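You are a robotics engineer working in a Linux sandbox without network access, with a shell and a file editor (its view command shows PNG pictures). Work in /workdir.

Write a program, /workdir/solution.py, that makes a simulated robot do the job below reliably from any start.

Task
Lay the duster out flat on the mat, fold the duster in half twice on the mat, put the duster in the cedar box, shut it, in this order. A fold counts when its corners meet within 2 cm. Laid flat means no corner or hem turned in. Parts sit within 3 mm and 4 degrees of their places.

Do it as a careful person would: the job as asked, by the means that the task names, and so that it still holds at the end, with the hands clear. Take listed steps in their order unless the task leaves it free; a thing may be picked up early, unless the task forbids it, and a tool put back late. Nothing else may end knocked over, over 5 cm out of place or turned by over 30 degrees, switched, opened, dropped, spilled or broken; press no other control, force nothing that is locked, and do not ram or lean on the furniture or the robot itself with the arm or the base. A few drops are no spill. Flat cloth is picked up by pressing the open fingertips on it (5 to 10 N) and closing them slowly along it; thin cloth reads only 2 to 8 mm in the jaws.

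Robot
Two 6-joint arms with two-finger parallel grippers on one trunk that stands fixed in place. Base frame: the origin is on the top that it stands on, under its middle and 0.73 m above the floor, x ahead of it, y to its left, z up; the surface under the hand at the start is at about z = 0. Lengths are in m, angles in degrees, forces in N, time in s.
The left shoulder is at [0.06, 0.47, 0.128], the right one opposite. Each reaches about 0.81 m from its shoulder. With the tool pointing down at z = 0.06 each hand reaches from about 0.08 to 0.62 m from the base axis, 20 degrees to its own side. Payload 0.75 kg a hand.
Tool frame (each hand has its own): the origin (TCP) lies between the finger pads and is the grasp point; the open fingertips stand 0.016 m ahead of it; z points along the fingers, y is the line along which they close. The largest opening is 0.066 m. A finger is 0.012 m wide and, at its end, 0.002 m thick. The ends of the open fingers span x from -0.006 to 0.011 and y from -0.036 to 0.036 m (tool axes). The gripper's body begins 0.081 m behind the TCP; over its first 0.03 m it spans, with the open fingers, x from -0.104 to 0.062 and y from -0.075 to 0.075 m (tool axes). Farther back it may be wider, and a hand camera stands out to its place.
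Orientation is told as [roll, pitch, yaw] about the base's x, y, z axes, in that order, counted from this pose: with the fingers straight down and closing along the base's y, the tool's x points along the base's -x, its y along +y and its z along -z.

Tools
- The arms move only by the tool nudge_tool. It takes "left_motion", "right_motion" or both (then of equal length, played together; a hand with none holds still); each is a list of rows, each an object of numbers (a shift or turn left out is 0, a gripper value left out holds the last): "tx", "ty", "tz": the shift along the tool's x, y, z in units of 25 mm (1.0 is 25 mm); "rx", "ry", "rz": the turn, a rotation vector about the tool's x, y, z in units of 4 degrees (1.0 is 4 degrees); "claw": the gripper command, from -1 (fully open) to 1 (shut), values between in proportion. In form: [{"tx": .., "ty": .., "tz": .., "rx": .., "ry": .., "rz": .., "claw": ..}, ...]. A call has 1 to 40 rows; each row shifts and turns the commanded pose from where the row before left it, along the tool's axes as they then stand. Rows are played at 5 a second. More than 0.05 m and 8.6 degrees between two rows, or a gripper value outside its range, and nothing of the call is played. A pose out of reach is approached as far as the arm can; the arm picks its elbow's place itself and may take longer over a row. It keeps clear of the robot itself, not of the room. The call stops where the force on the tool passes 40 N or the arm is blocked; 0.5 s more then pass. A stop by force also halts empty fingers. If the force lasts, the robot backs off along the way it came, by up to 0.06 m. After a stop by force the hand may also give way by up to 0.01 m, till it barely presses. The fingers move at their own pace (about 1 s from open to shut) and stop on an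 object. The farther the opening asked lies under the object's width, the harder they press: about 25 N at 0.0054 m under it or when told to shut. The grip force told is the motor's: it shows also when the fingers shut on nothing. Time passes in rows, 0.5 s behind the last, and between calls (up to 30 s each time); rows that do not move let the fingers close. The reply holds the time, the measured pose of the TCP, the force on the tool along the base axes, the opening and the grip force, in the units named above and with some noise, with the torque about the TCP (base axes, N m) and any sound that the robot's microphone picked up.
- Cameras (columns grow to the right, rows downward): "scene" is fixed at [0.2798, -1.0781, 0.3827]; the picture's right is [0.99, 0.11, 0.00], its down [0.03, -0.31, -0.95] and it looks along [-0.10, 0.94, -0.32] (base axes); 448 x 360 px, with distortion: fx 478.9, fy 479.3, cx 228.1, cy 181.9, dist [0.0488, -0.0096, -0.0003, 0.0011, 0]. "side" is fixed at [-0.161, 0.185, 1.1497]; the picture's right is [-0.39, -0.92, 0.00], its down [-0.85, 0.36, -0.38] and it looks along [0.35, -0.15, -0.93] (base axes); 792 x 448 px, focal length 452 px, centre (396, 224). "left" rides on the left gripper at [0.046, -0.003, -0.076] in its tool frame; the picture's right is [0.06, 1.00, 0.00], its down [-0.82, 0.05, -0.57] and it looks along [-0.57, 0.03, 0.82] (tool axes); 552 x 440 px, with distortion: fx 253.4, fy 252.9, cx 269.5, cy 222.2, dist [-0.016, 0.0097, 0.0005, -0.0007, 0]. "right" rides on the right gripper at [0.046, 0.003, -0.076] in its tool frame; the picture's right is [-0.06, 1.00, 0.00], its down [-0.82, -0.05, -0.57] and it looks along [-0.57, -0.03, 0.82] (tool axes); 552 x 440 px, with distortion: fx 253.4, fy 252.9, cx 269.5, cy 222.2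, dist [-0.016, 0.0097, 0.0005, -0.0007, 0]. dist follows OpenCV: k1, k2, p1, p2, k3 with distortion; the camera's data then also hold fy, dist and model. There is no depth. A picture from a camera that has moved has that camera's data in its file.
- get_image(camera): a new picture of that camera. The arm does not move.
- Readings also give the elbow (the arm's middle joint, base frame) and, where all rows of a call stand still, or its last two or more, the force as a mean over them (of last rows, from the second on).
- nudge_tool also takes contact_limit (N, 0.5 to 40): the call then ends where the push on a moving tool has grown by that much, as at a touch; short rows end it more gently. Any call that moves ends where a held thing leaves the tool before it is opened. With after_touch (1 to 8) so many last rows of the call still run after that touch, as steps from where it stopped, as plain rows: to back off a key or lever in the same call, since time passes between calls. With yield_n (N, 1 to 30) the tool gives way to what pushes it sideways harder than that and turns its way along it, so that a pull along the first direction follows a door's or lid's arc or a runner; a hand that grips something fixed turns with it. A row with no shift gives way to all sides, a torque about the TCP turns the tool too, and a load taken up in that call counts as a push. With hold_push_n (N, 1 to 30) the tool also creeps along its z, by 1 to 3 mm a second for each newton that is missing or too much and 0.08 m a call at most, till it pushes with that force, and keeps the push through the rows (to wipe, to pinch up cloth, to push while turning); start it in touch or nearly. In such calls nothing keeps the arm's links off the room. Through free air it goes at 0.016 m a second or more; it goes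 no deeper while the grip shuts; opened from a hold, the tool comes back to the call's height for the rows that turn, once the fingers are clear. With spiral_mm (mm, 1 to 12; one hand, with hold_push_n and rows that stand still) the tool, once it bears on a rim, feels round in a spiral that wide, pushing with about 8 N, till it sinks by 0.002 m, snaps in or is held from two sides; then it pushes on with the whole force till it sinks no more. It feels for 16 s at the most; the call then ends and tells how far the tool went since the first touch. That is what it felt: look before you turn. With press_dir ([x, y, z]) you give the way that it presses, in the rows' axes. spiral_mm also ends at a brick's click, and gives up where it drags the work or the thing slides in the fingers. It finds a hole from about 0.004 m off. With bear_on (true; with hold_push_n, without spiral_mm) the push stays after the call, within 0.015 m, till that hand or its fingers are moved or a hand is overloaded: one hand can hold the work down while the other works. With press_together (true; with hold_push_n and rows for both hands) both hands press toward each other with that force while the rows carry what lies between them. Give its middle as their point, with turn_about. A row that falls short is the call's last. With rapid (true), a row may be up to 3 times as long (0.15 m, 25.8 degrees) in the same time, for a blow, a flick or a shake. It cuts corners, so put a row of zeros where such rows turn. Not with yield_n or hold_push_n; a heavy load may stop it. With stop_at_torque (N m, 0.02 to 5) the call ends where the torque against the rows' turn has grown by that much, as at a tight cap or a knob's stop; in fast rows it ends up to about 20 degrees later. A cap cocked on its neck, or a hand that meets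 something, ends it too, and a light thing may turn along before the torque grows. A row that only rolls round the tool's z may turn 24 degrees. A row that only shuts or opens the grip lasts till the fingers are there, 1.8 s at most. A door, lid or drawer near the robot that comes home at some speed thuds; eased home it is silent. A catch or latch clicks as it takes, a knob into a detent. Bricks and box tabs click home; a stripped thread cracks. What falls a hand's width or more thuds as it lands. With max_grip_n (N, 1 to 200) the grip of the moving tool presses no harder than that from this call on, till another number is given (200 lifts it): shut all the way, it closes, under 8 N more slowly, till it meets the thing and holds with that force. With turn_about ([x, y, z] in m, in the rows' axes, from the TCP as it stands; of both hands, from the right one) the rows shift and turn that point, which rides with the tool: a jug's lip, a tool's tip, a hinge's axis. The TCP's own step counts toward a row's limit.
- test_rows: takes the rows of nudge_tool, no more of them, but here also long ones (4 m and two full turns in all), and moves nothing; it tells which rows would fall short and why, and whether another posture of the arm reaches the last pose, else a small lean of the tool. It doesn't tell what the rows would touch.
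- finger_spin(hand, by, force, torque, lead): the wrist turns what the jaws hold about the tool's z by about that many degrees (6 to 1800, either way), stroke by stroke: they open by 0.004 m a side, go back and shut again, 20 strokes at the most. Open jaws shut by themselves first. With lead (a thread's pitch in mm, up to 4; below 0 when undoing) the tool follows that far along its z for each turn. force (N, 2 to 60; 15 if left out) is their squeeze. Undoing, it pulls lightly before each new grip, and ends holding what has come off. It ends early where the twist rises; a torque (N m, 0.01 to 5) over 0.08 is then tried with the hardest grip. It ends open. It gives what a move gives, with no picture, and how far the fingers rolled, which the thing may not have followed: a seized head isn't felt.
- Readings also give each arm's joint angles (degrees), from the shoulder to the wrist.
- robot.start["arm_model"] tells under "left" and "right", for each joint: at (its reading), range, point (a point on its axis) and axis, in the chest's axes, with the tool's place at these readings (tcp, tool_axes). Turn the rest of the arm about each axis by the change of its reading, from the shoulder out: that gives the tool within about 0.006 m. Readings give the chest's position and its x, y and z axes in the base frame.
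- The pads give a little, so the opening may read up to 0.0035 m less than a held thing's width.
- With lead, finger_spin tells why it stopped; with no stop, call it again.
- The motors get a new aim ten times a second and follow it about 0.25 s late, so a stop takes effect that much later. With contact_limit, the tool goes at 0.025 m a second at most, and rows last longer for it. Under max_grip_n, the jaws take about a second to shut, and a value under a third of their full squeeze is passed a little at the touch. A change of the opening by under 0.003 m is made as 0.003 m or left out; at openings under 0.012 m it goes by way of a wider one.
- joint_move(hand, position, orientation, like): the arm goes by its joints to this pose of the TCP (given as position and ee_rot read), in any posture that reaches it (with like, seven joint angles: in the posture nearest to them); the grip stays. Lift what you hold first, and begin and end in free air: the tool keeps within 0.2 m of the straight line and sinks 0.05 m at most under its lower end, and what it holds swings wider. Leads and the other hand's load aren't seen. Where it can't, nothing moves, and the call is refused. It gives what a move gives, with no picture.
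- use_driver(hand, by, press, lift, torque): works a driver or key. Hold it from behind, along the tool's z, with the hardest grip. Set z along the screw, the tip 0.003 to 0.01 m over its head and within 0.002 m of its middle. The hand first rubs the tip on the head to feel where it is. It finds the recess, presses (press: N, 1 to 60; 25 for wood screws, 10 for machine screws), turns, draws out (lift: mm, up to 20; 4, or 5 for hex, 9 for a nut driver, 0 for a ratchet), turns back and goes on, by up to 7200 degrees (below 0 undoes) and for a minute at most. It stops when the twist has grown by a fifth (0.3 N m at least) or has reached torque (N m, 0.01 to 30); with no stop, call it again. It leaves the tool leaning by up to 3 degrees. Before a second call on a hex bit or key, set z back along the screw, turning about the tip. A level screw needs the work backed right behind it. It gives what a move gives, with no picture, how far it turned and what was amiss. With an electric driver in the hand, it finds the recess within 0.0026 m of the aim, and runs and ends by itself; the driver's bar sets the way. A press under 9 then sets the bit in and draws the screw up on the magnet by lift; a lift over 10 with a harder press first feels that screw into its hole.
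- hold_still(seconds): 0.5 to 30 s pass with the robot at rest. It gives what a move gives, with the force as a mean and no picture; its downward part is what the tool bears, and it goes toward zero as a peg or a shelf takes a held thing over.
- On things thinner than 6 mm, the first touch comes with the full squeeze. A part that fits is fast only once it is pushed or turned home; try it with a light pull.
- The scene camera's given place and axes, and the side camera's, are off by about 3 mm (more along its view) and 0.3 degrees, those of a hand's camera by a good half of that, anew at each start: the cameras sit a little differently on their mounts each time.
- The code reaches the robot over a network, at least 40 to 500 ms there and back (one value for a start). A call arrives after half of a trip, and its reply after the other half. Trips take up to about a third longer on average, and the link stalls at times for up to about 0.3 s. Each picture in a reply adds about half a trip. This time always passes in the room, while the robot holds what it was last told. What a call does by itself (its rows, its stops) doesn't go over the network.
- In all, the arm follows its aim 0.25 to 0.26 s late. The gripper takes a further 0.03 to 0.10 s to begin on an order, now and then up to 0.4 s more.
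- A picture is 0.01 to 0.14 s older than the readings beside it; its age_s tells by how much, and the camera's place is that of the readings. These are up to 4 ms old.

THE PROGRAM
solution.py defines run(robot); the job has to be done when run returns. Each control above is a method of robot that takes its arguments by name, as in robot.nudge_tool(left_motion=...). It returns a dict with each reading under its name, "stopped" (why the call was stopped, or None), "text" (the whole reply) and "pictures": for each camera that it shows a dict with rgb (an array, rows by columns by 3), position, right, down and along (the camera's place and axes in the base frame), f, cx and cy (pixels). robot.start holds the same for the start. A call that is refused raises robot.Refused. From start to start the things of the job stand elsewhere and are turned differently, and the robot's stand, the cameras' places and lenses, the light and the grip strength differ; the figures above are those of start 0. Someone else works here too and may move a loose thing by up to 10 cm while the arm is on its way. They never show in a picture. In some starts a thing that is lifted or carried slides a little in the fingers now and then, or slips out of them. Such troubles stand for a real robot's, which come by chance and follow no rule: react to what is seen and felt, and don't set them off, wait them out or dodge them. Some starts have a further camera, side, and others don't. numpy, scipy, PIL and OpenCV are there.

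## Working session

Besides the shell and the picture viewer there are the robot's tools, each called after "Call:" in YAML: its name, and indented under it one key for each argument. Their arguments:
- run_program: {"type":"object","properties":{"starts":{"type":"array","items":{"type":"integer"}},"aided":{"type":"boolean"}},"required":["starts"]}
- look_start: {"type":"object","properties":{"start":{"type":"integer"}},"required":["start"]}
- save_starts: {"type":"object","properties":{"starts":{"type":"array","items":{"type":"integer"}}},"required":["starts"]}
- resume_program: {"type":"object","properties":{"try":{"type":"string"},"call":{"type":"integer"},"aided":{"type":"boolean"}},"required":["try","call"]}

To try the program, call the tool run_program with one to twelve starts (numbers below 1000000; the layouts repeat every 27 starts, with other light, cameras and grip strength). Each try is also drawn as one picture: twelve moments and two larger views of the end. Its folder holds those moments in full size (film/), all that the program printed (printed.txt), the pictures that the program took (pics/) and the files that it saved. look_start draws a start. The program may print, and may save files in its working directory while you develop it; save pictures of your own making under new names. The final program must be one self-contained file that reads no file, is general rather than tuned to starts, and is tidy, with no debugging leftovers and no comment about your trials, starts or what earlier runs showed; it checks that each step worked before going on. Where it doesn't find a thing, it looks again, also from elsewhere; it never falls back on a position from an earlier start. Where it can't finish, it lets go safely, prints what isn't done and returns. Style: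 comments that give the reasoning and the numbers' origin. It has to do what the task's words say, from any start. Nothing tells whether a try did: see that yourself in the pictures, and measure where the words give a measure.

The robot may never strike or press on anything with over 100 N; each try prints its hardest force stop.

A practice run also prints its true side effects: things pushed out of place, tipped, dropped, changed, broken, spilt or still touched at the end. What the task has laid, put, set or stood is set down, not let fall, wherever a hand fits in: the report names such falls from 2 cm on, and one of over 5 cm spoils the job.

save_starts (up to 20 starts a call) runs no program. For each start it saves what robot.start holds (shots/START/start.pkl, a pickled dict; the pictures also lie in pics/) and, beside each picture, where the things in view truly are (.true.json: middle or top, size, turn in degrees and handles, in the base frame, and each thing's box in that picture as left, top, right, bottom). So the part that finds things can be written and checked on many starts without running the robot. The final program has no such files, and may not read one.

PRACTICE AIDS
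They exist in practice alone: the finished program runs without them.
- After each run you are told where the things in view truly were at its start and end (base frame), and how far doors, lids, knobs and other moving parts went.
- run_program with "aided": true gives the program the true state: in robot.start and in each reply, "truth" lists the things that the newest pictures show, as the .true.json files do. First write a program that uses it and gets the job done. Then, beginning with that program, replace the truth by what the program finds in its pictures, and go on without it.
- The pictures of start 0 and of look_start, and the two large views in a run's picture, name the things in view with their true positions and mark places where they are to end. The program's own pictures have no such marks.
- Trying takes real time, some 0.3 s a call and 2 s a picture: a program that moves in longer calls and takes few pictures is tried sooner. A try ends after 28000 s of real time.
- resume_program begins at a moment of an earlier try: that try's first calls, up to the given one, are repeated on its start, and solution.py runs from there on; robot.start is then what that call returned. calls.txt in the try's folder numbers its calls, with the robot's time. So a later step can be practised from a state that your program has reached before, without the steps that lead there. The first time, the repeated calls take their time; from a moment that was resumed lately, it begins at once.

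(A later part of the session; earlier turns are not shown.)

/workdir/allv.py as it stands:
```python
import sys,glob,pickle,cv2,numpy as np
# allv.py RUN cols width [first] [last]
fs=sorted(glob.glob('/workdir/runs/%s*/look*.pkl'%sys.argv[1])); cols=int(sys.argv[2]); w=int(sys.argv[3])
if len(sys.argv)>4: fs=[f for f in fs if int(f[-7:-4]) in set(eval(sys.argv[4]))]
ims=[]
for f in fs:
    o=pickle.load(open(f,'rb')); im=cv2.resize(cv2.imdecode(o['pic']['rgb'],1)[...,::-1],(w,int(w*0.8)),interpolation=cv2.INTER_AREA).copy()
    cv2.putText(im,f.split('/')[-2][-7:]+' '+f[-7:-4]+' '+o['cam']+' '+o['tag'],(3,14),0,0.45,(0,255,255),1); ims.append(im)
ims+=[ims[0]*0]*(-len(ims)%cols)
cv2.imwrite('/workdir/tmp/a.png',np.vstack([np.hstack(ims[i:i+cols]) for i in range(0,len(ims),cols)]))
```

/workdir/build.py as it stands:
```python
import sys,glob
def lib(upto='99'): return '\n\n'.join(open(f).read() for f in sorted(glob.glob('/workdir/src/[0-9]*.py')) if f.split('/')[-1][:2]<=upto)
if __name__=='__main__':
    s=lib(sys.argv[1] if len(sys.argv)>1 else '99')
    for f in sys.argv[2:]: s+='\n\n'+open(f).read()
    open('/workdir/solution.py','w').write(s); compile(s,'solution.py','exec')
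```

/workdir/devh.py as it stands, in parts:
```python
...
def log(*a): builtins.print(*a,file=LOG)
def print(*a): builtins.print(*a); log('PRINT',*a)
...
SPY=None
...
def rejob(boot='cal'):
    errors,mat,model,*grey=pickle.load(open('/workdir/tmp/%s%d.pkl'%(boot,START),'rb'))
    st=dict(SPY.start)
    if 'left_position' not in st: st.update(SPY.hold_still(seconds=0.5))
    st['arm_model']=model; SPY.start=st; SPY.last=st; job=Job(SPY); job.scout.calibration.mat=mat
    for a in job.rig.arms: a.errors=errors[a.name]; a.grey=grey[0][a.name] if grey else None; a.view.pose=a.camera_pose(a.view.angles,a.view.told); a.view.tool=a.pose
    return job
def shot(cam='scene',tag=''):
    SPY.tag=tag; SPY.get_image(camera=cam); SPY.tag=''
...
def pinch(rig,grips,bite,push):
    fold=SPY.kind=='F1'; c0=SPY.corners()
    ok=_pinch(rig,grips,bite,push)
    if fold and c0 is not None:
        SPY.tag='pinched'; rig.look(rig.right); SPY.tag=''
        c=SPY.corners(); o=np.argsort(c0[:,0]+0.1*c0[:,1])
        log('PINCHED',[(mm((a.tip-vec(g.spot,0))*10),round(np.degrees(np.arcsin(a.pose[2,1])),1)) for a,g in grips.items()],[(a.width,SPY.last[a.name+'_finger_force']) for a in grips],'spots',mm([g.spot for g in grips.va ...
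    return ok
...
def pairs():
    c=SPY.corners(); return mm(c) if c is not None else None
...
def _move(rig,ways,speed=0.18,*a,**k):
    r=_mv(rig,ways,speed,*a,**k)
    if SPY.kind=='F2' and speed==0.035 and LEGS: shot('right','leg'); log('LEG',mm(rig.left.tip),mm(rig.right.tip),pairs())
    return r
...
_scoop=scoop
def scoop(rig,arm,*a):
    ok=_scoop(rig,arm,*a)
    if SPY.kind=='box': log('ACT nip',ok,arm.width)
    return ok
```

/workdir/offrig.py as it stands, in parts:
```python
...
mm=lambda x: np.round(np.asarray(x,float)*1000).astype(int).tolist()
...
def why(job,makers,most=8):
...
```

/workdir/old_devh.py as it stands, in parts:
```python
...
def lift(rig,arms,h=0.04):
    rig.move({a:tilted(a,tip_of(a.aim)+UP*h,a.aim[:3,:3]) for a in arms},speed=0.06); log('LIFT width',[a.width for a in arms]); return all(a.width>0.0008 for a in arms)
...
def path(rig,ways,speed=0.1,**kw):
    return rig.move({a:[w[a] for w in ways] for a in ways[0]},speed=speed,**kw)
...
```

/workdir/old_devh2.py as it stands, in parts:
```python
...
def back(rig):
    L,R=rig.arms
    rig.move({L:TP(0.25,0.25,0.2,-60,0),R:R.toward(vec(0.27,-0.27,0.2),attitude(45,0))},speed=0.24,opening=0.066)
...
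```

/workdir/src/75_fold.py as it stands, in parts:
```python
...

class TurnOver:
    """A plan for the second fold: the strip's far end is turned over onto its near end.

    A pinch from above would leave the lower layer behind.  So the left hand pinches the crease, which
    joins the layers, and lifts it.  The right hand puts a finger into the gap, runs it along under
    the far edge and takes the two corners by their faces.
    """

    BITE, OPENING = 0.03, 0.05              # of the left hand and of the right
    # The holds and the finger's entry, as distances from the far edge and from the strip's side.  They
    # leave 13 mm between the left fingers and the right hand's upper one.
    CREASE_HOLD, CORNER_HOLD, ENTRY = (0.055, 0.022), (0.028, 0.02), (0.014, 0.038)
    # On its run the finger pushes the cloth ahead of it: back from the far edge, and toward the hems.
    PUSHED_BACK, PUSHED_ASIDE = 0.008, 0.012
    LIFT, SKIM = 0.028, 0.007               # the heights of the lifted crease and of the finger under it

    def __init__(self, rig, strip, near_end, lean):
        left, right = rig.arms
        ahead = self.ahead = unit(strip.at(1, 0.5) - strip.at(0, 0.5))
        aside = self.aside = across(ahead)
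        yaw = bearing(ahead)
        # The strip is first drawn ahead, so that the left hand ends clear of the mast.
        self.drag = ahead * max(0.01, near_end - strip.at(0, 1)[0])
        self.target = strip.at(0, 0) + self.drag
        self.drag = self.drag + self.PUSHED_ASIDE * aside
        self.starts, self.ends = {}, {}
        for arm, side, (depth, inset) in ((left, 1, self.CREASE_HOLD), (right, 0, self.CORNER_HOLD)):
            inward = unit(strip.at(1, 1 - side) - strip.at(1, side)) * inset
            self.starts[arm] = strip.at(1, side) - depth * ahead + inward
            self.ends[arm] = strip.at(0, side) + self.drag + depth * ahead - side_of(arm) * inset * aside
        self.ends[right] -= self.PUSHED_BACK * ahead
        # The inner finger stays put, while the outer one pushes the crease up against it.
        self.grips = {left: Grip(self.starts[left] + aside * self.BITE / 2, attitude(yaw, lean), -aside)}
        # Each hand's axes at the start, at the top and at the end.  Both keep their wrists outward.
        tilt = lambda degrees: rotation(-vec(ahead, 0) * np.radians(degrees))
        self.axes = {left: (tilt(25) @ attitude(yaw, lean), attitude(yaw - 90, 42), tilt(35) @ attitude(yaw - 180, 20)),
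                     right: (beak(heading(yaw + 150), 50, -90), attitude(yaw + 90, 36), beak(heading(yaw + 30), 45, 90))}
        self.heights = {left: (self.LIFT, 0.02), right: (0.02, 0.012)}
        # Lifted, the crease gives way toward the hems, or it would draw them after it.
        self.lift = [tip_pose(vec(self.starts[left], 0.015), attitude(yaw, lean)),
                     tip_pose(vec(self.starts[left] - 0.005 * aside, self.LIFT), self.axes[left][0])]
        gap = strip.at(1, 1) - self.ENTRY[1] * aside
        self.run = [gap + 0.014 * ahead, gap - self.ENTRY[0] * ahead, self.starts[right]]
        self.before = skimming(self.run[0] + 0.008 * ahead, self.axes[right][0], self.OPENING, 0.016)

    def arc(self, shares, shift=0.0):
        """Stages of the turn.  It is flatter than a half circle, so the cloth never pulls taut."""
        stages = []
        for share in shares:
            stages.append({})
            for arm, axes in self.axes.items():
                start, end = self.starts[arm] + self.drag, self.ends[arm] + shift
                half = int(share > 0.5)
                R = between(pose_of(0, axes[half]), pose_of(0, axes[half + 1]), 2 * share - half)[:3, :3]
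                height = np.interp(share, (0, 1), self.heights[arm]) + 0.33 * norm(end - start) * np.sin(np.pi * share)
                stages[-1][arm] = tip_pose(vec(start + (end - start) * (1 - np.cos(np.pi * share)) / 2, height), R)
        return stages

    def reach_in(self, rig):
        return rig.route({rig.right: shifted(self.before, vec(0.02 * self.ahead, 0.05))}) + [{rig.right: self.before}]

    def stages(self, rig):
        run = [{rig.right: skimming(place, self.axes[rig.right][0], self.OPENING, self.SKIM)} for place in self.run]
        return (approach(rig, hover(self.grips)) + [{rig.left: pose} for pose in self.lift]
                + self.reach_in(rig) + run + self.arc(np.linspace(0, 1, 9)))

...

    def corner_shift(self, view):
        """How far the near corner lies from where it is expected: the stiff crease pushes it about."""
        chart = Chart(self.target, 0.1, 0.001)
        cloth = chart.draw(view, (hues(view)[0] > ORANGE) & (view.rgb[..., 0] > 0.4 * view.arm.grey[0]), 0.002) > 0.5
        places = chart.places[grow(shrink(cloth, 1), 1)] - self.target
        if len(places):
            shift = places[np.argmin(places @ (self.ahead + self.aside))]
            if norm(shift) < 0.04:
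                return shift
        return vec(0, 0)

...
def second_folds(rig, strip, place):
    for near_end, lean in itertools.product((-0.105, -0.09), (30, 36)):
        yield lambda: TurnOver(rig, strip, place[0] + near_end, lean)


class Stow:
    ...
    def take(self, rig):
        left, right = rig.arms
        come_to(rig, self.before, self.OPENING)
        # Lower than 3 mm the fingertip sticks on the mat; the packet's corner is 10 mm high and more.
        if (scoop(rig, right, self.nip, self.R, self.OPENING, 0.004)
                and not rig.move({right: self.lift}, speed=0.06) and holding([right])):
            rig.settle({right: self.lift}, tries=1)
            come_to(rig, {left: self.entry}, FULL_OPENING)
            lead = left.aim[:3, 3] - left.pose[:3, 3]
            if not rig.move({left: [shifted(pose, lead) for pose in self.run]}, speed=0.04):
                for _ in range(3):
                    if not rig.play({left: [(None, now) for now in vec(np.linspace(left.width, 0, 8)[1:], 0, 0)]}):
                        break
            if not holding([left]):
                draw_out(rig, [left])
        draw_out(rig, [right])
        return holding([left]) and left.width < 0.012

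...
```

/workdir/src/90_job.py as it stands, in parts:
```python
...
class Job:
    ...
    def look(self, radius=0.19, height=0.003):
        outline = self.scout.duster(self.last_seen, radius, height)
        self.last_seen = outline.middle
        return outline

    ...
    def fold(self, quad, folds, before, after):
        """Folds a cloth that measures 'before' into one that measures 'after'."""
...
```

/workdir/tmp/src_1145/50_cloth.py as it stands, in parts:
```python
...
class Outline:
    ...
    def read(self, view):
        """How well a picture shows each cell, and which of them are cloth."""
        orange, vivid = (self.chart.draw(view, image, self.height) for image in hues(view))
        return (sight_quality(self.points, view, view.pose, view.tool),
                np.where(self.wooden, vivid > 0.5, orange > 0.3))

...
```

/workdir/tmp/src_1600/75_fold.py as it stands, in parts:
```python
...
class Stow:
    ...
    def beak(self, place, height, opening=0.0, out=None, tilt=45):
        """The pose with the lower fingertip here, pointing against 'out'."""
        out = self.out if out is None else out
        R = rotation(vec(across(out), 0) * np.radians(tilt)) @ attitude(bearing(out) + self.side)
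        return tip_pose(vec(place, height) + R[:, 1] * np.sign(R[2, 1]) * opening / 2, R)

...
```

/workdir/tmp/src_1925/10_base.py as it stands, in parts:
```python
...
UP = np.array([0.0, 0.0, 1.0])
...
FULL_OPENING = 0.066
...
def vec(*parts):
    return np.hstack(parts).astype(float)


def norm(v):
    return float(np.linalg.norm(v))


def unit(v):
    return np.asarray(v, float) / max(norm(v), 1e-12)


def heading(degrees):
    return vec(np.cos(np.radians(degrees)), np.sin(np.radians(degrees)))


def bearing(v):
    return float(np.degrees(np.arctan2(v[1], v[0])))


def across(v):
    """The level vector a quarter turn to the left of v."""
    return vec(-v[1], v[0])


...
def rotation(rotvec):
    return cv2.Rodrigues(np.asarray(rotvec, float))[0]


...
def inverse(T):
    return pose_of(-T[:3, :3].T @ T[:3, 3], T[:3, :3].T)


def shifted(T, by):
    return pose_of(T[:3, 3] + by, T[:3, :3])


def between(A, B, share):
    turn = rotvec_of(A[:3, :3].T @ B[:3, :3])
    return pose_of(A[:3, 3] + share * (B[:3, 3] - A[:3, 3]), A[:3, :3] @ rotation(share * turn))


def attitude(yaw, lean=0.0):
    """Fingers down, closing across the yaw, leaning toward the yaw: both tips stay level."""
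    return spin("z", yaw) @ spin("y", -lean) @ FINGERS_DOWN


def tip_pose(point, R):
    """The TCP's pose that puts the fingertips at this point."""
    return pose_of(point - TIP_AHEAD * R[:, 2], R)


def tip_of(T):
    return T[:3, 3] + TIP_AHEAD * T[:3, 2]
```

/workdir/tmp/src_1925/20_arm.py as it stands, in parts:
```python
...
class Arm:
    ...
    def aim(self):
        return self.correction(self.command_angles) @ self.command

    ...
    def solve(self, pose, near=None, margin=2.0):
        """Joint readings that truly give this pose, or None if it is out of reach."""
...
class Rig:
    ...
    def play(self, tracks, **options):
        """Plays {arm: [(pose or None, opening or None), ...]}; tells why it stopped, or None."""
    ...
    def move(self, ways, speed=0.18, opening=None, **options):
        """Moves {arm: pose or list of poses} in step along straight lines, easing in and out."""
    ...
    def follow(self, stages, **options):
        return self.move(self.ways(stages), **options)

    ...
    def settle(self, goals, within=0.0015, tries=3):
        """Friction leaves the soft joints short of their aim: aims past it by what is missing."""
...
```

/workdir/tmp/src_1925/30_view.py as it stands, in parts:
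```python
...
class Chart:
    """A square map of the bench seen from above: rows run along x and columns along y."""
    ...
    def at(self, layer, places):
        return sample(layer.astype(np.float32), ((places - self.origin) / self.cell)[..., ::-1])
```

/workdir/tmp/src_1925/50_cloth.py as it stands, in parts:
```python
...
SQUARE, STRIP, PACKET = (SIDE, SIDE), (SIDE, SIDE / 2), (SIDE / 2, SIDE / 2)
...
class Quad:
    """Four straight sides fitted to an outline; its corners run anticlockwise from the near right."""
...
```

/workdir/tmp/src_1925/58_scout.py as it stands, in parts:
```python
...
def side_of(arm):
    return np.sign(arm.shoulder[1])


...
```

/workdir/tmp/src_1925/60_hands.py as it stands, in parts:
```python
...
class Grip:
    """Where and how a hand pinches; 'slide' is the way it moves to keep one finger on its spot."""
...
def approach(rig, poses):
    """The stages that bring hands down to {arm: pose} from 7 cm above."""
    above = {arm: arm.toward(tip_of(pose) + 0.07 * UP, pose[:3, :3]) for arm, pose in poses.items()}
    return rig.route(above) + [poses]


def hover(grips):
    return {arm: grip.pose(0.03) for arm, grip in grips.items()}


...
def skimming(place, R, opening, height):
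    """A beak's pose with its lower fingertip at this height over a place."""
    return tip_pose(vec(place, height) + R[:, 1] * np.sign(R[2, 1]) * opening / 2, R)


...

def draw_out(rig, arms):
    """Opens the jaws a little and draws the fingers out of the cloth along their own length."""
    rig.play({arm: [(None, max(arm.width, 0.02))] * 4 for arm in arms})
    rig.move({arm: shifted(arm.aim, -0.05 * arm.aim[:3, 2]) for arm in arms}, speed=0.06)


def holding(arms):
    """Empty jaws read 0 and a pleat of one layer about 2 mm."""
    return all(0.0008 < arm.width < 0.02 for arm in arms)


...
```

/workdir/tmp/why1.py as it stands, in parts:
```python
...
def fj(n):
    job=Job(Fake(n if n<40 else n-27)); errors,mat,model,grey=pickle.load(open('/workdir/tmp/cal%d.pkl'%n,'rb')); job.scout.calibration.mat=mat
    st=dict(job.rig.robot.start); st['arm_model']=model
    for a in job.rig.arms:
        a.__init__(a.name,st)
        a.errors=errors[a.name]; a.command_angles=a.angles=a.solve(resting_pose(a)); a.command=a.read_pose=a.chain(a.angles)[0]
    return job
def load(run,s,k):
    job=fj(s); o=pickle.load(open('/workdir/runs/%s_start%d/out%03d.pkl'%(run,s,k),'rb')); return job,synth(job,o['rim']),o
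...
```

View /workdir/tmp/a.png

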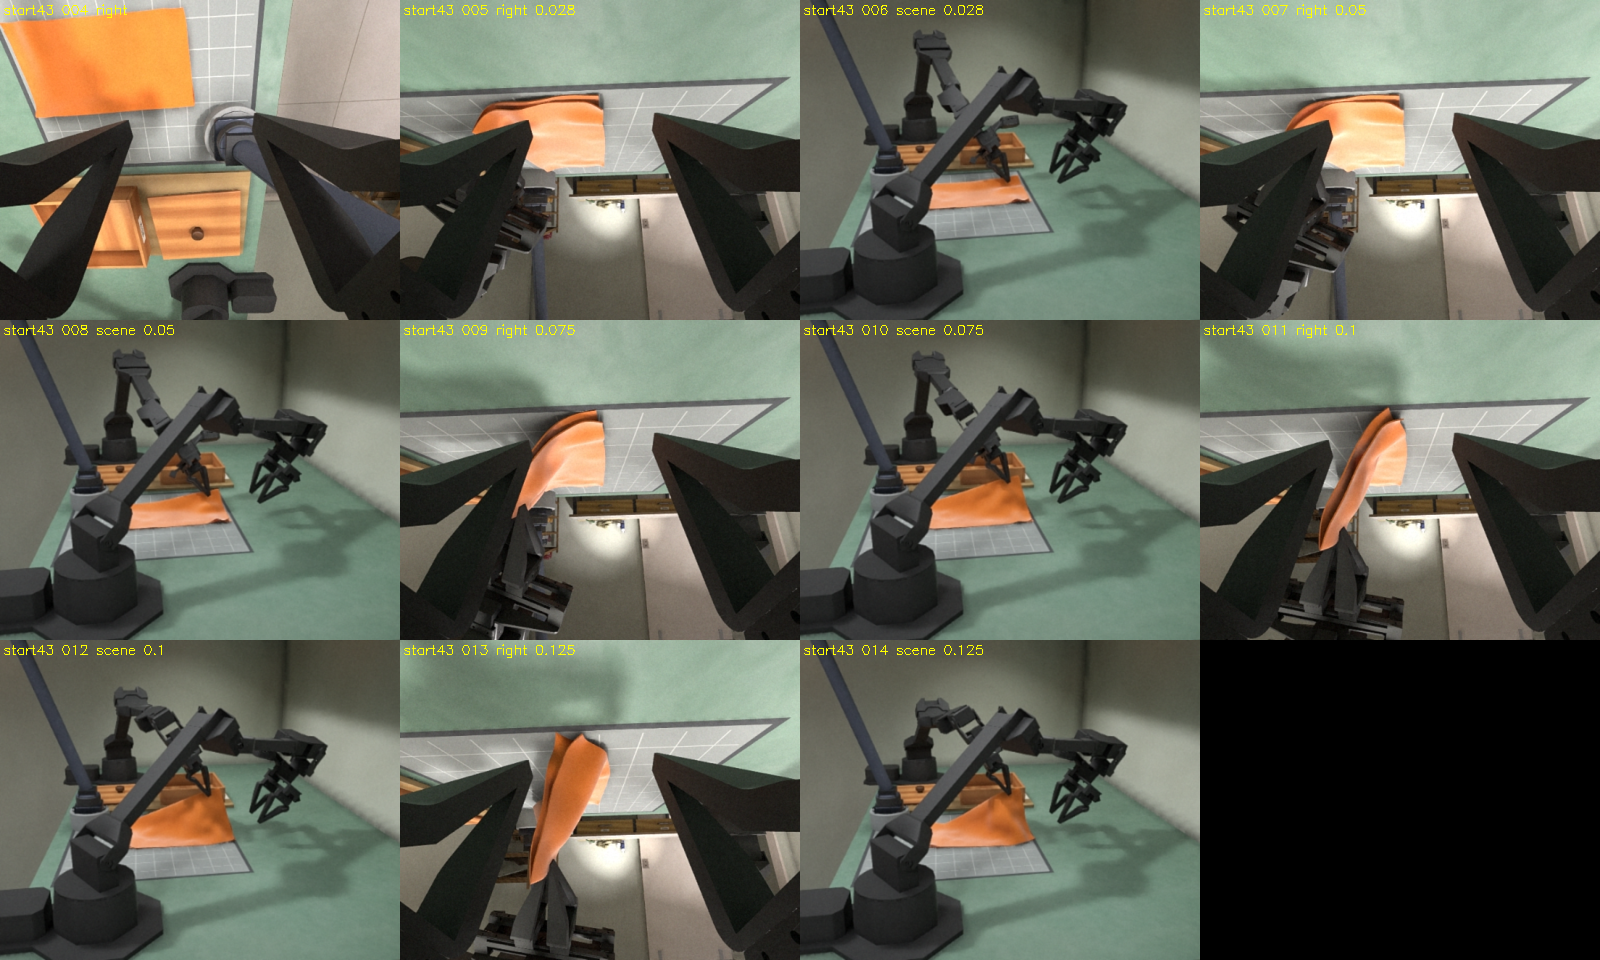

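```bash
cd /workdir && cp -r src tmp/src_2030 && python3 - <<'E'
import re
s=open('src/75_fold.py').read()
a=s.index('class TurnOver:'); b=s.index('    def arc(self')
new='''class TurnOver:
    """A plan for the second fold: the strip's far end is turned over onto its near end.

    A pinch from above would leave the lower layer behind, and a finger pushed under the cloth would
    shift it.  So the left hand pinches the crease, which joins the layers, and lifts it until the far
    end stands on its hems like a ramp.  The right hand's jaws go round the ramp's foot.  The ramp is
    lowered onto one finger while the other rolls on top, and they take the corners by their faces.
    """

    BITE = 0.03
    # The holds, as distances from the far edge and from the strip's side.
    CREASE_HOLD, CORNER_HOLD = (0.04, 0.022), (0.028, 0.026)
    # The left fingertips on the way up: how far they have given way toward the hems, height, tilt.
    RAMP = ((0.0, 0.015, 0), (0.005, 0.03, 25), (0.015, 0.055, 25), (0.03, 0.078, 20), (0.047, 0.1, 12))
    # The right hand's inner fingertip as the ramp comes down: its distances from the far edge and from
    # the hems, its height, and the hand's heading, roll and opening.
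    ROLL = ((0.018, 0.05, 0.014, 180, 10, 0.066), (0.02, 0.038, 0.012, 168, 35, 0.062),
            (0.023, 0.028, 0.01, 158, 62, 0.054), (0.026, 0.024, 0.009, 150, 90, 0.04))

    def __init__(self, rig, strip, near_end, lean):
        left, right = rig.arms
        ahead = self.ahead = unit(strip.at(1, 0.5) - strip.at(0, 0.5))
        aside = self.aside = across(ahead)
        yaw = bearing(ahead)
        # The strip is first drawn ahead, so that the left hand ends clear of the mast.
        self.drag = ahead * max(0.01, near_end - strip.at(0, 1)[0])
        self.target = strip.at(0, 0) + self.drag
        self.starts, self.ends = {}, {}
        for arm, side, (depth, inset) in ((left, 1, self.CREASE_HOLD), (right, 0, self.CORNER_HOLD)):
            inward = unit(strip.at(1, 1 - side) - strip.at(1, side)) * inset
            self.starts[arm] = strip.at(1, side) - depth * ahead + inward
            self.ends[arm] = strip.at(0, side) + self.drag + depth * ahead - side_of(arm) * inset * aside
        # The inner finger stays put, while the outer one pushes the crease up against it.
        self.grips = {left: Grip(self.starts[left] + aside * self.BITE / 2, attitude(yaw, lean), -aside)}
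        # Each hand's axes at the start, at the top and at the end.  Both keep their wrists outward.
        tilt = lambda degrees: rotation(-vec(ahead, 0) * np.radians(degrees))
        self.axes = {left: (tilt(25) @ attitude(yaw, lean), attitude(yaw - 90, 42), tilt(35) @ attitude(yaw - 180, 20)),
                     right: (beak(heading(yaw + 150), 50, -90), attitude(yaw + 90, 36), beak(heading(yaw + 30), 45, 90))}
        self.heights = {left: (0.03, 0.02), right: (0.02, 0.012)}
        self.lift = [tip_pose(vec(self.starts[left] - way * aside, height), tilt(degrees) @ attitude(yaw, lean))
                     for way, height, degrees in self.RAMP]
        self.roll = [skimming(strip.at(1, 0) - depth * ahead + inset * aside, beak(heading(yaw + turn), 50, -roll),
                              opening, height) for depth, inset, height, turn, roll, opening in self.ROLL]
        self.before = shifted(self.roll[0], vec(0.045 * ahead, 0.006))

'''
s=s[:a]+new+s[b:]
a=s.index('    def stages(self, rig):\n        run = [{rig.right'); b=s.index('    def corner_shift')
new='''    def lowering(self, rig):
        return [{rig.left: left, rig.right: right} for left, right in zip(self.lift[::-1], self.roll)]

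    def stages(self, rig):
        return (approach(rig, hover(self.grips)) + [{rig.left: pose} for pose in self.lift]
                + self.reach_in(rig) + self.lowering(rig) + self.arc(np.linspace(0, 1, 9)))

    def take(self, rig):
        left, right = rig.arms
        if not pinch(rig, self.grips, self.BITE, 6.0) or rig.move({left: self.lift}, speed=0.08):
            return False
        rig.settle({left: self.lift[-1]}, tries=2)
        if rig.follow(self.reach_in(rig), speed=0.2, opening=FULL_OPENING):
            return False
        rig.settle({right: self.before}, within=0.002, tries=1)
        for stage, (*_, opening) in zip(self.lowering(rig), self.ROLL):
            before = {arm: arm.aim for arm in stage}
            if rig.play({arm: [(between(before[arm], pose, share), None if arm is left else right.width + share * (opening - right.width))
                               for share in np.linspace(0, 1, 7)[1:]] for arm, pose in stage.items()}):
                return False
            shot('right','leg'); log('LEG',mm(left.tip),mm(right.tip),mm(tip_of(stage[right])),pairs())
        R = self.axes[right][0]
        lower = tip_of(right.aim) - R[:, 1] * opening / 2
        for _ in range(3):
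            openings = vec(np.linspace(min(right.width, opening), 0, 8)[1:], 0, 0)
            heights = np.interp(openings, (0, opening), (0.005, 0))
            if not rig.play({right: [(skimming(lower[:2], R, now, lower[2] + z), now) for now, z in zip(openings, heights)]}):
                break
        # Two flat layers read 2.4 mm, and one reads half of that.
        if holding(rig.arms) and right.width > 0.0017:
            return True
        draw_out(rig, [right])
        return False

'''
s=s[:a]+new+s[b:]
s=s.replace("if norm(shift) < 0.04:","if norm(shift) < 0.06:").replace("Chart(self.target, 0.1, 0.001)","Chart(self.target, 0.14, 0.001)")
open('src/75_fold.py','w').write(s)
E
cat > exp.py <<'E'
def main():
    job=rejob(); rig=job.rig; job.last_seen=vec(0.21,-0.11); SPY.kind='F1'
    q=Quad(job.look(0.17,0.005)); q=job.fold(q,second_folds,STRIP,PACKET)
E
python3 build.py; cat offrig.py; cat tmp/why1.py | head -60
```

```text
from off import *
np.set_printoptions(legacy='1.25')
mm=lambda x: np.round(np.asarray(x,float)*1000).astype(int).tolist()
class Fake:
    class Refused(Exception): pass
    def __init__(s,n): s.start=pickle.load(open('/workdir/shots/%d/start.pkl'%n,'rb'))
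    def get_image(s,camera): return s.start
    def test_rows(s,**k): return dict(text='')
def fakejob(n=19):
    job=Job(Fake(n)); errors,mat,model,grey=pickle.load(open('/workdir/tmp/cal%d.pkl'%n,'rb')); job.scout.calibration.mat=mat
    for a in job.rig.arms:
        a.errors=errors[a.name]; a.command_angles=a.angles=a.solve(resting_pose(a)); a.command=a.read_pose=a.chain(a.angles)[0]
    return job
def synth(job,poly):
    poly=np.array(poly,float); o=Outline(poly.mean(0),0.003,job.scout.wooden); m=np.zeros(o.orange.shape,np.uint8)
    cv2.fillPoly(m,[np.round((poly-o.chart.origin)/o.CELL)[:,::-1].astype(np.int32)],1); o.mask=m>0; o.looks=[]; return o.close()
def rect(c,a,b,t=0): return [c+spin('z',t)[:2,:2]@vec(x*a/2,y*b/2) for x,y in((-1,-1),(1,-1),(1,1),(-1,1))]
def desc(p):
    if p is None: return 'NONE'
    return str([(a.name[0],mm(g.spot),round(wrap(bearing(g.R[:,1])-90)),round(np.degrees(np.arccos(min(1,-g.R[2,2]))))) for a,g in p.grips.items()])+' '+str(mm(getattr(p,'start',0)))+str(mm(getattr(p,'end',0)))
def why(job,makers,most=8):
    rig=job.rig
    for make in itertools.islice(makers,most):
        try: p=make(); st=p.stages(rig)
        except Trouble as t: print('  trouble',t); continue
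        bad=[(i,a.name[0],mm(tip_of(T))) for i,s in enumerate(st) for a,T in s.items() if not a.reaches(T,1.0)]
        pair={a:a.aim for a in rig.arms}; g=[]
        for s in st: pair={**pair,**s}; g.append(hands_gap(*pair.values()))
        print(' ',desc(p),'clear',clears(st,job.scout.wooden),'unreach',bad,'gaps',mm(g))
import sys; sys.path.insert(0,'/workdir')
from offrig import *
import offrig
def fj(n):
    job=Job(Fake(n if n<40 else n-27)); errors,mat,model,grey=pickle.load(open('/workdir/tmp/cal%d.pkl'%n,'rb')); job.scout.calibration.mat=mat
    st=dict(job.rig.robot.start); st['arm_model']=model
    for a in job.rig.arms:
        a.__init__(a.name,st)
        a.errors=errors[a.name]; a.command_angles=a.angles=a.solve(resting_pose(a)); a.command=a.read_pose=a.chain(a.angles)[0]
    return job
def load(run,s,k):
    job=fj(s); o=pickle.load(open('/workdir/runs/%s_start%d/out%03d.pkl'%(run,s,k),'rb')); return job,synth(job,o['rim']),o
if __name__=='__main__':
  for s,k in((38,4),(38,6),(38,12),(40,3),(40,5),(41,5)):
    job,o,_=load('084',s,k)
    for d,a,b in o.hems()[:3]:
        way=bearing(o.rim[b]-o.rim[a])
        if abs(wrap(way+135))<30:
            print(s,k,round(d,1),mm(o.rim[a]),mm(o.rim[b])); why(job,lays_by_a_hem(job.rig,o,job.place,a,b,False,False),14); break
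```

```bash
cd /workdir && cat off.py | head -20; cat > tmp/why4.py <<'E'
import sys; sys.path.insert(0,'/workdir/tmp')
from why1 import *
for s,k in((49,7),(50,12),(51,6),(52,6),(53,11),(54,17),(56,13),(57,8),(58,7),(59,6)):
    job,o,_=load('091',s,k); print(s); why(job,second_folds(job.rig,Quad(o),job.place),1)
E
python3 tmp/why4.py
```

```text
# offline access to the library
import build, pickle, glob, sys, time, warnings, json
exec(build.lib(),globals())
np.set_printoptions(precision=4,suppress=True,linewidth=180)
class FakeRobot:
    def __init__(s,start): s.start=start
49
  trouble a pose is out of reach
50
  trouble a pose is out of reach
51
  [('l', [307, -62], -4, 30)] 00 clear True unreach [] gaps [257, 176, 102, 71, 99, 96, 144, 119, 91, 50, 0, 0, 0, 37, 61, 39, 25, 53, 55, 68, 65, 40, 21, 26, 19, 30, 55, 61]
52
  trouble a pose is out of reach
53
  [('l', [308, -63], -3, 30)] 00 clear True unreach [] gaps [255, 173, 98, 70, 97, 94, 143, 117, 90, 49, 0, 0, 0, 41, 64, 42, 28, 55, 58, 71, 67, 40, 20, 24, 16, 28, 53, 60]
54
  [('l', [307, -61], -3, 30)] 00 clear True unreach [] gaps [256, 174, 100, 71, 98, 95, 144, 119, 91, 50, 0, 0, 0, 33, 57, 35, 20, 51, 50, 65, 63, 40, 23, 26, 19, 28, 52, 55]
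56
  trouble a pose is out of reach
57
  trouble a pose is out of reach
58
  [('l', [318, -61], -3, 30)] 00 clear True unreach [] gaps [256, 174, 99, 72, 98, 95, 141, 115, 86, 51, 0, 0, 0, 35, 59, 37, 22, 51, 52, 66, 63, 38, 19, 23, 17, 28, 53, 58]
59
  [('l', [306, -62], -2, 30)] 00 clear True unreach [] gaps [256, 173, 99, 71, 96, 93, 143, 118, 90, 50, 0, 0, 0, 39, 63, 41, 27, 55, 57, 70, 67, 39, 19, 23, 16, 28, 54, 61]
```

```bash
cd /workdir && cat > tmp/t6.py <<'E'
import sys; sys.path.insert(0,'/workdir/tmp')
from why1 import *
job=fj(52); a=job.rig.right; print(np.degrees(a.limits).round())
for x in (0.33,0.38,0.40):
  for z in (0.014,0.07):
    for h,roll in ((180,10),(170,10),(160,20),(168,35),(158,62),(150,90)):
      out=[]
      for tilt in (40,50):
        q=a.solve(skimming(vec(x,-0.135),beak(heading(h),tilt,-roll),0.066,z),margin=-30); out.append(None if q is None else np.degrees(q).round().astype(int).tolist())
      print(x,z,h,roll,out)
E
python3 tmp/t6.py
```

```text
[[-175.  175.]
 [-104.   70.]
 [   2.  178.]
 [-175.  175.]
 [-105.  126.]
 [-175.  175.]]
0.33 0.014 180 10 [[36, 40, 76, 26, 96, -136], [34, 47, 69, 31, 106, -136]]
0.33 0.014 170 10 [[34, 37, 83, 31, 90, -130], [32, 43, 77, 35, 99, -131]]
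0.33 0.014 160 20 [[33, 32, 90, 35, 84, -115], [31, 38, 85, 40, 92, -117]]
0.33 0.014 168 35 [[35, 35, 85, 32, 89, -103], [33, 40, 79, 37, 98, -104]]
0.33 0.014 158 62 [[36, 32, 89, 37, 84, -69], [32, 37, 85, 43, 92, -71]]
0.33 0.014 150 90 [[36, 31, 89, 40, 80, -35], [33, 35, 86, 47, 87, -39]]
0.33 0.07 180 10 [[36, 35, 73, 27, 103, -133], [34, 42, 66, 32, 112, -132]]
0.33 0.07 170 10 [[34, 32, 80, 31, 97, -127], [32, 37, 75, 36, 105, -127]]
0.33 0.07 160 20 [[33, 27, 87, 35, 91, -110], [31, 32, 83, 41, 98, -113]]
0.33 0.07 168 35 [[35, 30, 81, 32, 96, -99], [33, 35, 76, 38, 104, -100]]
0.33 0.07 158 62 [[36, 27, 85, 37, 91, -64], [32, 31, 82, 43, 98, -66]]
0.33 0.07 150 90 [[36, 26, 86, 40, 86, -30], [33, 30, 83, 47, 93, -33]]
0.38 0.014 180 10 [[33, 48, 60, 25, 104, -135], [31, 57, 49, 30, 116, -134]]
0.38 0.014 170 10 [[31, 44, 68, 29, 98, -130], [29, 51, 60, 35, 107, -129]]
0.38 0.014 160 20 [[30, 40, 76, 34, 91, -114], [28, 46, 70, 39, 99, -115]]
0.38 0.014 168 35 [[32, 42, 71, 31, 96, -102], [30, 49, 63, 36, 106, -102]]
0.38 0.014 158 62 [[32, 39, 76, 35, 90, -68], [29, 44, 70, 41, 99, -69]]
0.38 0.014 150 90 [[33, 38, 76, 39, 86, -34], [30, 43, 72, 45, 93, -36]]
0.38 0.07 180 10 [[33, 45, 56, 26, 112, -132], [31, 53, 46, 32, 122, -130]]
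0.38 0.07 170 10 [[31, 40, 64, 30, 105, -126], [29, 47, 57, 36, 113, -125]]
0.38 0.07 160 20 [[30, 35, 73, 34, 98, -110], [28, 41, 68, 40, 105, -111]]
0.38 0.07 168 35 [[32, 38, 67, 31, 103, -99], [30, 44, 60, 38, 112, -98]]
0.38 0.07 158 62 [[32, 35, 72, 36, 97, -64], [29, 40, 67, 42, 105, -64]]
0.38 0.07 150 90 [[33, 34, 72, 39, 93, -29], [30, 38, 69, 46, 99, -31]]
0.4 0.014 180 10 [[31, 53, 52, 25, 109, -135], [30, 62, 38, 31, 121, -132]]
0.4 0.014 170 10 [[30, 48, 61, 29, 101, -129], [28, 56, 52, 35, 112, -128]]
0.4 0.014 160 20 [[29, 43, 70, 33, 94, -113], [27, 49, 63, 39, 103, -114]]
0.4 0.014 168 35 [[31, 46, 64, 30, 100, -102], [29, 53, 55, 36, 110, -101]]
0.4 0.014 158 62 [[31, 42, 69, 35, 93, -67], [28, 48, 63, 41, 102, -68]]
0.4 0.014 150 90 [[31, 41, 70, 38, 89, -33], [28, 46, 65, 45, 97, -35]]
0.4 0.07 180 10 [[31, 50, 47, 26, 116, -132], [30, 59, 33, 34, 128, -127]]
0.4 0.07 170 10 [[30, 44, 57, 30, 108, -126], [28, 52, 48, 37, 118, -123]]
0.4 0.07 160 20 [[29, 39, 66, 34, 101, -109], [27, 45, 60, 40, 108, -109]]
0.4 0.07 168 35 [[31, 42, 60, 31, 107, -98], [29, 49, 51, 38, 116, -96]]
0.4 0.07 158 62 [[31, 38, 65, 35, 100, -63], [28, 44, 59, 43, 108, -63]]
0.4 0.07 150 90 [[31, 37, 66, 38, 96, -28], [28, 42, 62, 46, 102, -29]]
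```

```bash
cd /workdir && python3 - <<'E'
s=open('src/75_fold.py').read()
s=s.replace('''    ROLL = ((0.018, 0.05, 0.014, 180, 10, 0.066), (0.02, 0.038, 0.012, 168, 35, 0.062),
            (0.023, 0.028, 0.01, 158, 62, 0.054), (0.026, 0.024, 0.009, 150, 90, 0.04))''','''    ROLL = ((0.018, 0.052, 0.014, 170, 10, 0.066), (0.02, 0.04, 0.012, 164, 35, 0.062),
            (0.023, 0.03, 0.01, 157, 62, 0.054), (0.026, 0.024, 0.009, 150, 90, 0.04))''')
s=s.replace("beak(heading(yaw + turn), 50, -roll)","beak(heading(yaw + turn), 46 + roll / 22.5, -roll)")
s=s.replace('''        return (approach(rig, hover(self.grips)) + [{rig.left: pose} for pose in self.lift]
                + self.reach_in(rig) + self.lowering(rig) + self.arc(np.linspace(0, 1, 9)))''','''        return (approach(rig, hover(self.grips)) + [{rig.left: self.lift[0]}] + self.reach_in(rig)
                + [{rig.left: pose} for pose in self.lift] + self.lowering(rig) + self.arc(np.linspace(0, 1, 9)))''')
s=s.replace('''        if not pinch(rig, self.grips, self.BITE, 6.0) or rig.move({left: self.lift}, speed=0.08):
            return False
        rig.settle({left: self.lift[-1]}, tries=2)
        if rig.follow(self.reach_in(rig), speed=0.2, opening=FULL_OPENING):
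            return False
        rig.settle({right: self.before}, within=0.002, tries=1)
''','''        if (not pinch(rig, self.grips, self.BITE, 6.0) or rig.move({left: self.lift[0]}, speed=0.06)
                or rig.follow(self.reach_in(rig), speed=0.2) or rig.move({left: self.lift[1:]}, speed=0.08)):
            return False
        rig.settle({left: self.lift[-1], right: self.before}, within=0.002, tries=2)
        shot('right','leg'); log('LEG',mm(left.tip),mm(right.tip),mm(tip_of(self.before)),pairs())
''')
s=s.replace("vec(0.02 * self.ahead, 0.05)","vec(-0.02 * self.aside, 0.05)")
open('src/75_fold.py','w').write(s)
E
python3 tmp/why4.py
```

```text
49
  [('l', [307, -58], -2, 30)] 00 clear True unreach [] gaps [257, 176, 103, 75, 100, 96, 59, 34, 26, 52, 23, 23, 64, 57, 53, 53, 26, 19, 49, 53, 66, 63, 38, 20, 23, 17, 28, 52, 58]
50
  [('l', [312, -49], -2, 30)] 00 clear True unreach [] gaps [260, 181, 110, 84, 107, 103, 63, 37, 30, 54, 23, 23, 69, 62, 57, 56, 30, 22, 51, 56, 69, 66, 38, 19, 23, 17, 29, 55, 62]
51
  [('l', [307, -62], -4, 30)] 00 clear True unreach [] gaps [257, 176, 102, 71, 99, 96, 57, 33, 27, 54, 25, 25, 66, 59, 55, 54, 27, 20, 51, 55, 68, 65, 40, 21, 26, 19, 30, 55, 61]
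52
  [('l', [309, -54], -1, 30)] 00 clear True unreach [] gaps [258, 178, 105, 79, 102, 99, 61, 36, 29, 53, 23, 23, 67, 60, 55, 54, 28, 21, 50, 55, 68, 65, 38, 19, 23, 16, 27, 52, 57]
53
  [('l', [308, -63], -3, 30)] 00 clear True unreach [] gaps [255, 173, 98, 70, 97, 94, 57, 34, 29, 56, 25, 25, 70, 63, 59, 57, 31, 23, 53, 58, 71, 67, 40, 20, 24, 16, 28, 53, 60]
54
  [('l', [307, -61], -3, 30)] 00 clear True unreach [] gaps [256, 174, 100, 71, 98, 95, 56, 30, 23, 51, 25, 25, 61, 53, 49, 49, 22, 17, 49, 50, 65, 63, 40, 23, 26, 19, 28, 52, 55]
56
  [('l', [309, -49], 0, 30)] 00 clear True unreach [] gaps [260, 180, 109, 85, 105, 101, 62, 36, 28, 53, 24, 24, 65, 58, 54, 53, 26, 19, 50, 54, 67, 64, 40, 21, 24, 17, 27, 51, 56]
57
  [('l', [303, -52], -1, 30)] 00 clear True unreach [] gaps [259, 179, 108, 81, 104, 100, 61, 35, 27, 54, 25, 25, 65, 58, 53, 53, 26, 19, 51, 54, 68, 65, 41, 22, 26, 19, 28, 52, 57]
58
  [('l', [318, -61], -3, 30)] 00 clear True unreach [] gaps [256, 174, 99, 72, 98, 95, 57, 32, 25, 51, 22, 22, 64, 57, 52, 52, 25, 18, 49, 52, 66, 63, 38, 19, 23, 17, 28, 53, 58]
59
  [('l', [306, -62], -2, 30)] 00 clear True unreach [] gaps [256, 173, 99, 71, 96, 93, 57, 34, 28, 56, 26, 26, 69, 62, 57, 56, 29, 22, 53, 57, 70, 67, 39, 19, 23, 16, 28, 54, 61]
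```

```bash
cd /workdir && python3 build.py 99 devh.py exp.py
```

```text
(no output)
```

Call:
resume_program:
  try: "084_start43"
  call: 174
  aided: true

```text
start 43: the program ran to its end; ended at 349 s after 48 calls; force stops 0; side effects: none; picture: runs/093_start43/film.png
truly, at the start (base frame, m): duster middle [0.342, -0.458, 0.015], its own corners [[0.375, -0.571, 0.02], [0.308, -0.536, 0.023], [0.301, -0.324, 0.002], [0.433, -0.457, 0.003]], 33% lying open; mat top [0.158, -0.131, 0.0], turned 90.0 degrees; duster box top [0.288, 0.204, 0.017], turned -180.0 degrees; cedar lid middle [0.07, 0.223, 0.027], turned -177.0 degrees; cedar box middle [0.288, 0.204, 0.035], turned -90.0 degrees; cedar box job board middle [0.183, 0.204, 0.006], turned -90.0 degrees
truly, at the end (base frame, m): duster middle [0.176, -0.131, 0.005], its own corners [[0.119, -0.186, 0.002], [0.118, -0.185, 0.001], [0.106, -0.199, 0.011], [0.105, -0.199, 0.001]], 28% lying open; mat top [0.158, -0.131, 0.0], turned 90.0 degrees; duster box top [0.288, 0.204, 0.017], turned -180.0 degrees; cedar lid middle [0.07, 0.223, 0.027], turned -177.0 degrees; cedar box middle [0.288, 0.204, 0.035], turned -90.0 degrees; cedar box job board middle [0.183, 0.204, 0.006], turned -90.0 degrees
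```

```bash
cd /workdir; grep -E "^(ACT|QUAD|CRASH|LEG)" runs/093_start43/log.txt | cut -c1-250; python3 allv.py 093_start43 4 400 "range(5,17)"
```

```text
QUAD 1 F1 t283 #8 open 0.52 mid [208, -113] sides [269, 138, 276, 136] diag [304, 306] blunt [3, 4, 3, 4] tip [107, 126, 114, 117] stray 2 true sides [2, 270, 10, 263] diag [269, 264] open 0.51 top 0.017 z[1, 12, 3, 1] GAPS [3, 270, 13, 263, 269, 264
LEG [306, -111, 100] [362, -158, 23] [361, -158, 24] [[89, -165, 3], [89, -163, 1], [362, -160, 1], [359, -172, 7]]
LEG [306, -109, 97] [316, -155, 10] [317, -159, 18] [[89, -165, 3], [89, -163, 1], [362, -160, 1], [358, -171, 8]]
LEG [305, -90, 65] [302, -152, 19] [306, -161, 25] [[90, -165, 3], [89, -163, 1], [363, -173, 3], [354, -187, 9]]
LEG [304, -75, 42] [297, -147, 22] [302, -155, 28] [[90, -165, 3], [89, -163, 1], [353, -189, 16], [343, -194, 23]]
LEG [305, -67, 26] [301, -142, 17] [307, -149, 24] [[89, -165, 3], [89, -163, 1], [347, -180, 37], [339, -182, 42]]
ACT scoop True [0.0023, 0.0025] tips [[304, -67, 24], [311, -146, 15]] plan [[304, -64], [316, -153]] [[89, -165, 3], [89, -163, 1], [347, -178, 50], [341, -178, 57]] t326 #34
ACT shift [6, 2] target [122, -182] tip [157, -145, 47] [[130, -182, 2], [128, -180, 1], [137, -177, 87], [133, -180, 87]]
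ACT turned True t339 #41
QUAD 2 F2 t349 #48 open 0.28 mid [177, -130] sides [136, 136, 144, 155] diag [199, 204] blunt [5, 4, 2, 19] tip [109, 128, 127, 114] stray 16 true sides [1, 18, 1, 19] diag [18, 19] open 0.28 top 0.022 z[1, 2, 2, 1] GAPS [2, 21, 10, 19, 20, 19] [[121
CRASH Traceback (most recent call last):
```

View /workdir/tmp/a.png

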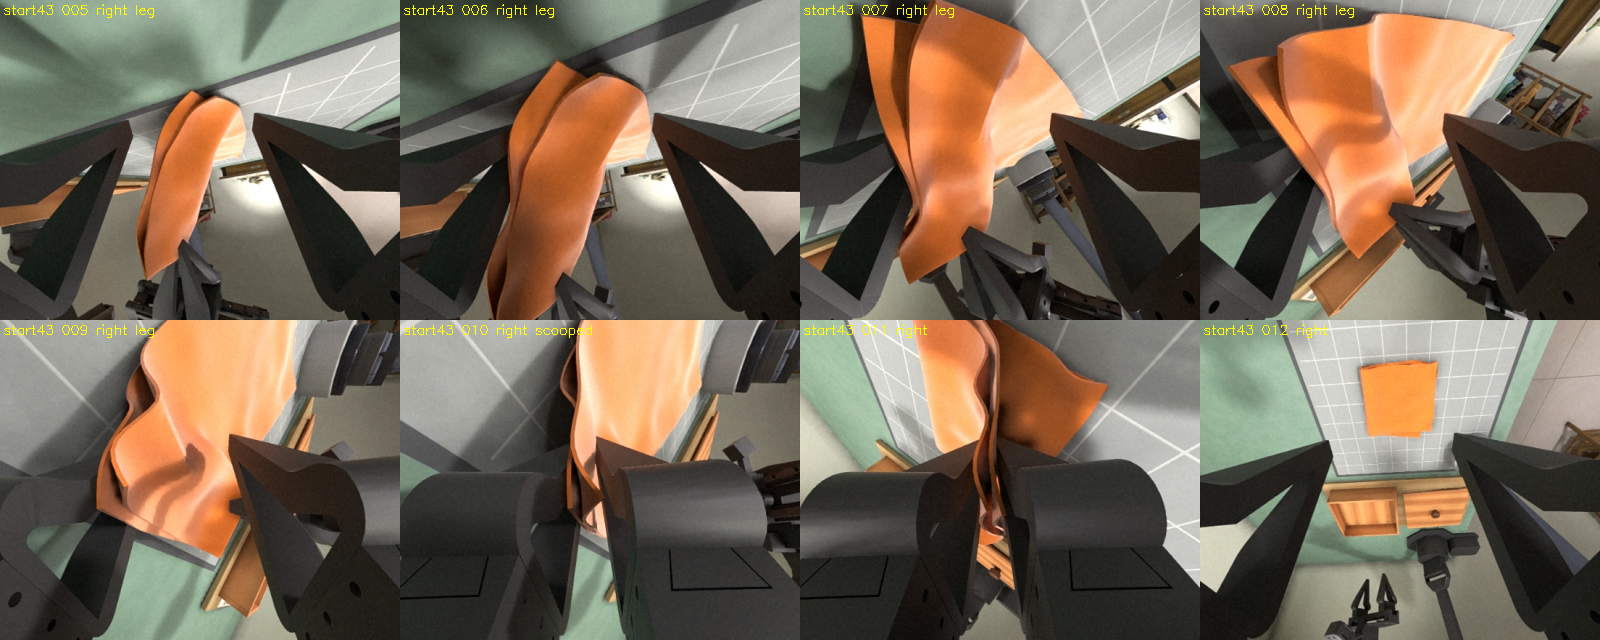

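```bash
cd /workdir && python3 - <<'E'
s=open('src/60_hands.py').read()
a=s.index('def scoop('); b=s.index('def draw_out(')
new='''def shut_beak(rig, arm):
    """The upper finger comes down on the lower one, which rises just enough to keep off the mat."""
    pose, wide = arm.aim, arm.width
    downward = -pose[:3, 1] * np.sign(pose[2, 1])
    # The cloth giving way between the fingers can end a call early, so it may take several.
    for _ in range(3):
        openings = vec(np.linspace(min(arm.width, wide), 0, 8)[1:], 0, 0)
        if not rig.play({arm: [(shifted(pose, (downward / 2 + 0.15 * UP) * (wide - now)), now) for now in openings]}):
            break
    return holding([arm])


def scoop(rig, arm, start, end):
    """Brings a hovering beak down to one pose, runs its lower finger to the other and shuts it."""
    rig.move({arm: shifted(arm.aim, start[:3, 3] - arm.pose[:3, 3])}, speed=0.04)
    # The aim stays ahead of the hand by what friction holds it back.  It sinks no further, though:
    # a fingertip that bears on the mat digs in and jumps.
    if rig.move({arm: shifted(end, arm.aim[:3, 3] - start[:3, 3])}, speed=0.035):
        return False
    miss = (end[:3, 3] - arm.pose[:3, 3])[:2]
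    if 0.004 < norm(miss) < 0.02:
        rig.move({arm: shifted(arm.aim, vec(0.8 * miss, 0))}, speed=0.035)
    return shut_beak(rig, arm)


'''
s=s[:a]+new+s[b:]
open('src/60_hands.py','w').write(s)
s=open('src/75_fold.py').read()
s=s.replace("        if (scoop(rig, right, self.nip, self.R, self.OPENING, 0.004)\n","        if (scoop(rig, right, *(skimming(place, self.R, self.OPENING, 0.004) for place in self.nip))\n")
a=s.index("        for stage, (*_, opening) in zip(self.lowering"); b=s.index("    def corner_shift")
new='''        # Each aim stays ahead of its hand by what friction and weight hold the hand back.
        leads = {arm: arm.aim @ inverse(arm.pose) for arm in rig.arms}
        for stage, (*_, opening) in zip(self.lowering(rig), self.ROLL):
            if rig.move({arm: leads[arm] @ pose for arm, pose in stage.items()}, speed=0.06, openings={right: opening}):
                return False
            shot('right','leg'); log('LEG',mm(left.tip),mm(right.tip),mm(tip_of(stage[right])),pairs())
        rig.settle(stage, within=0.003, tries=1)
        log('LEG',mm(left.tip),mm(right.tip))
        # Two flat layers read 2.4 mm, and one reads half of that.
        if shut_beak(rig, right) and holding([left]) and right.width > 0.0017:
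            return True
        draw_out(rig, [right])
        return False

'''
s=s[:a]+new+s[b:]
s=s.replace('''    ROLL = ((0.018, 0.052, 0.014, 170, 10, 0.066), (0.02, 0.04, 0.012, 164, 35, 0.062),
            (0.023, 0.03, 0.01, 157, 62, 0.054), (0.026, 0.024, 0.009, 150, 90, 0.04))''','''    ROLL = ((0.008, 0.052, 0.012, 170), (0.01, 0.042, 0.011, 164), (0.014, 0.032, 0.01, 157), (0.019, 0.026, 0.009, 150))''')
s=s.replace('''        self.roll = [skimming(strip.at(1, 0) - depth * ahead + inset * aside, beak(heading(yaw + turn), 46 + roll / 22.5, -roll),
                              opening, height) for depth, inset, height, turn, roll, opening in self.ROLL]
        self.before = shifted(self.roll[0], vec(0.045 * ahead, 0.006))''','''        self.roll = [skimming(strip.at(1, 0) - depth * ahead + inset * aside, beak(heading(yaw + turn), 46 + roll / 22.5, -roll),
                              FULL_OPENING, height) for (depth, inset, height, turn), roll in zip(self.ROLL,(10,35,62,90))]
        self.before = shifted(self.roll[0], vec(0.04 * ahead, 0.004))''')
s=s.replace("for stage, (*_, opening) in zip(self.lowering(rig), self.ROLL):","for stage in self.lowering(rig):").replace(", speed=0.06, openings={right: opening})",", speed=0.06)")
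s=s.replace("(0.04, 0.022), (0.028, 0.026)","(0.04, 0.022), (0.03, 0.03)")
open('src/75_fold.py','w').write(s)
s=open('devh.py').read()
s=s.replace("speed==0.035 and LEGS","speed==0.0351 and LEGS")
open('devh.py','w').write(s)
E
python3 build.py; python3 tmp/why4.py | tail -4;  python3 build.py 99 devh.py exp.py
```

```text
58
  [('l', [318, -61], -3, 30)] 00 clear True unreach [] gaps [256, 174, 99, 72, 98, 95, 57, 32, 25, 53, 22, 22, 67, 62, 58, 58, 34, 25, 48, 47, 62, 59, 35, 17, 20, 14, 25, 49, 54]
59
  [('l', [306, -62], -2, 30)] 00 clear True unreach [] gaps [256, 173, 99, 71, 96, 93, 57, 35, 29, 58, 27, 27, 72, 67, 63, 62, 37, 29, 52, 52, 67, 63, 36, 16, 20, 13, 25, 51, 57]
```

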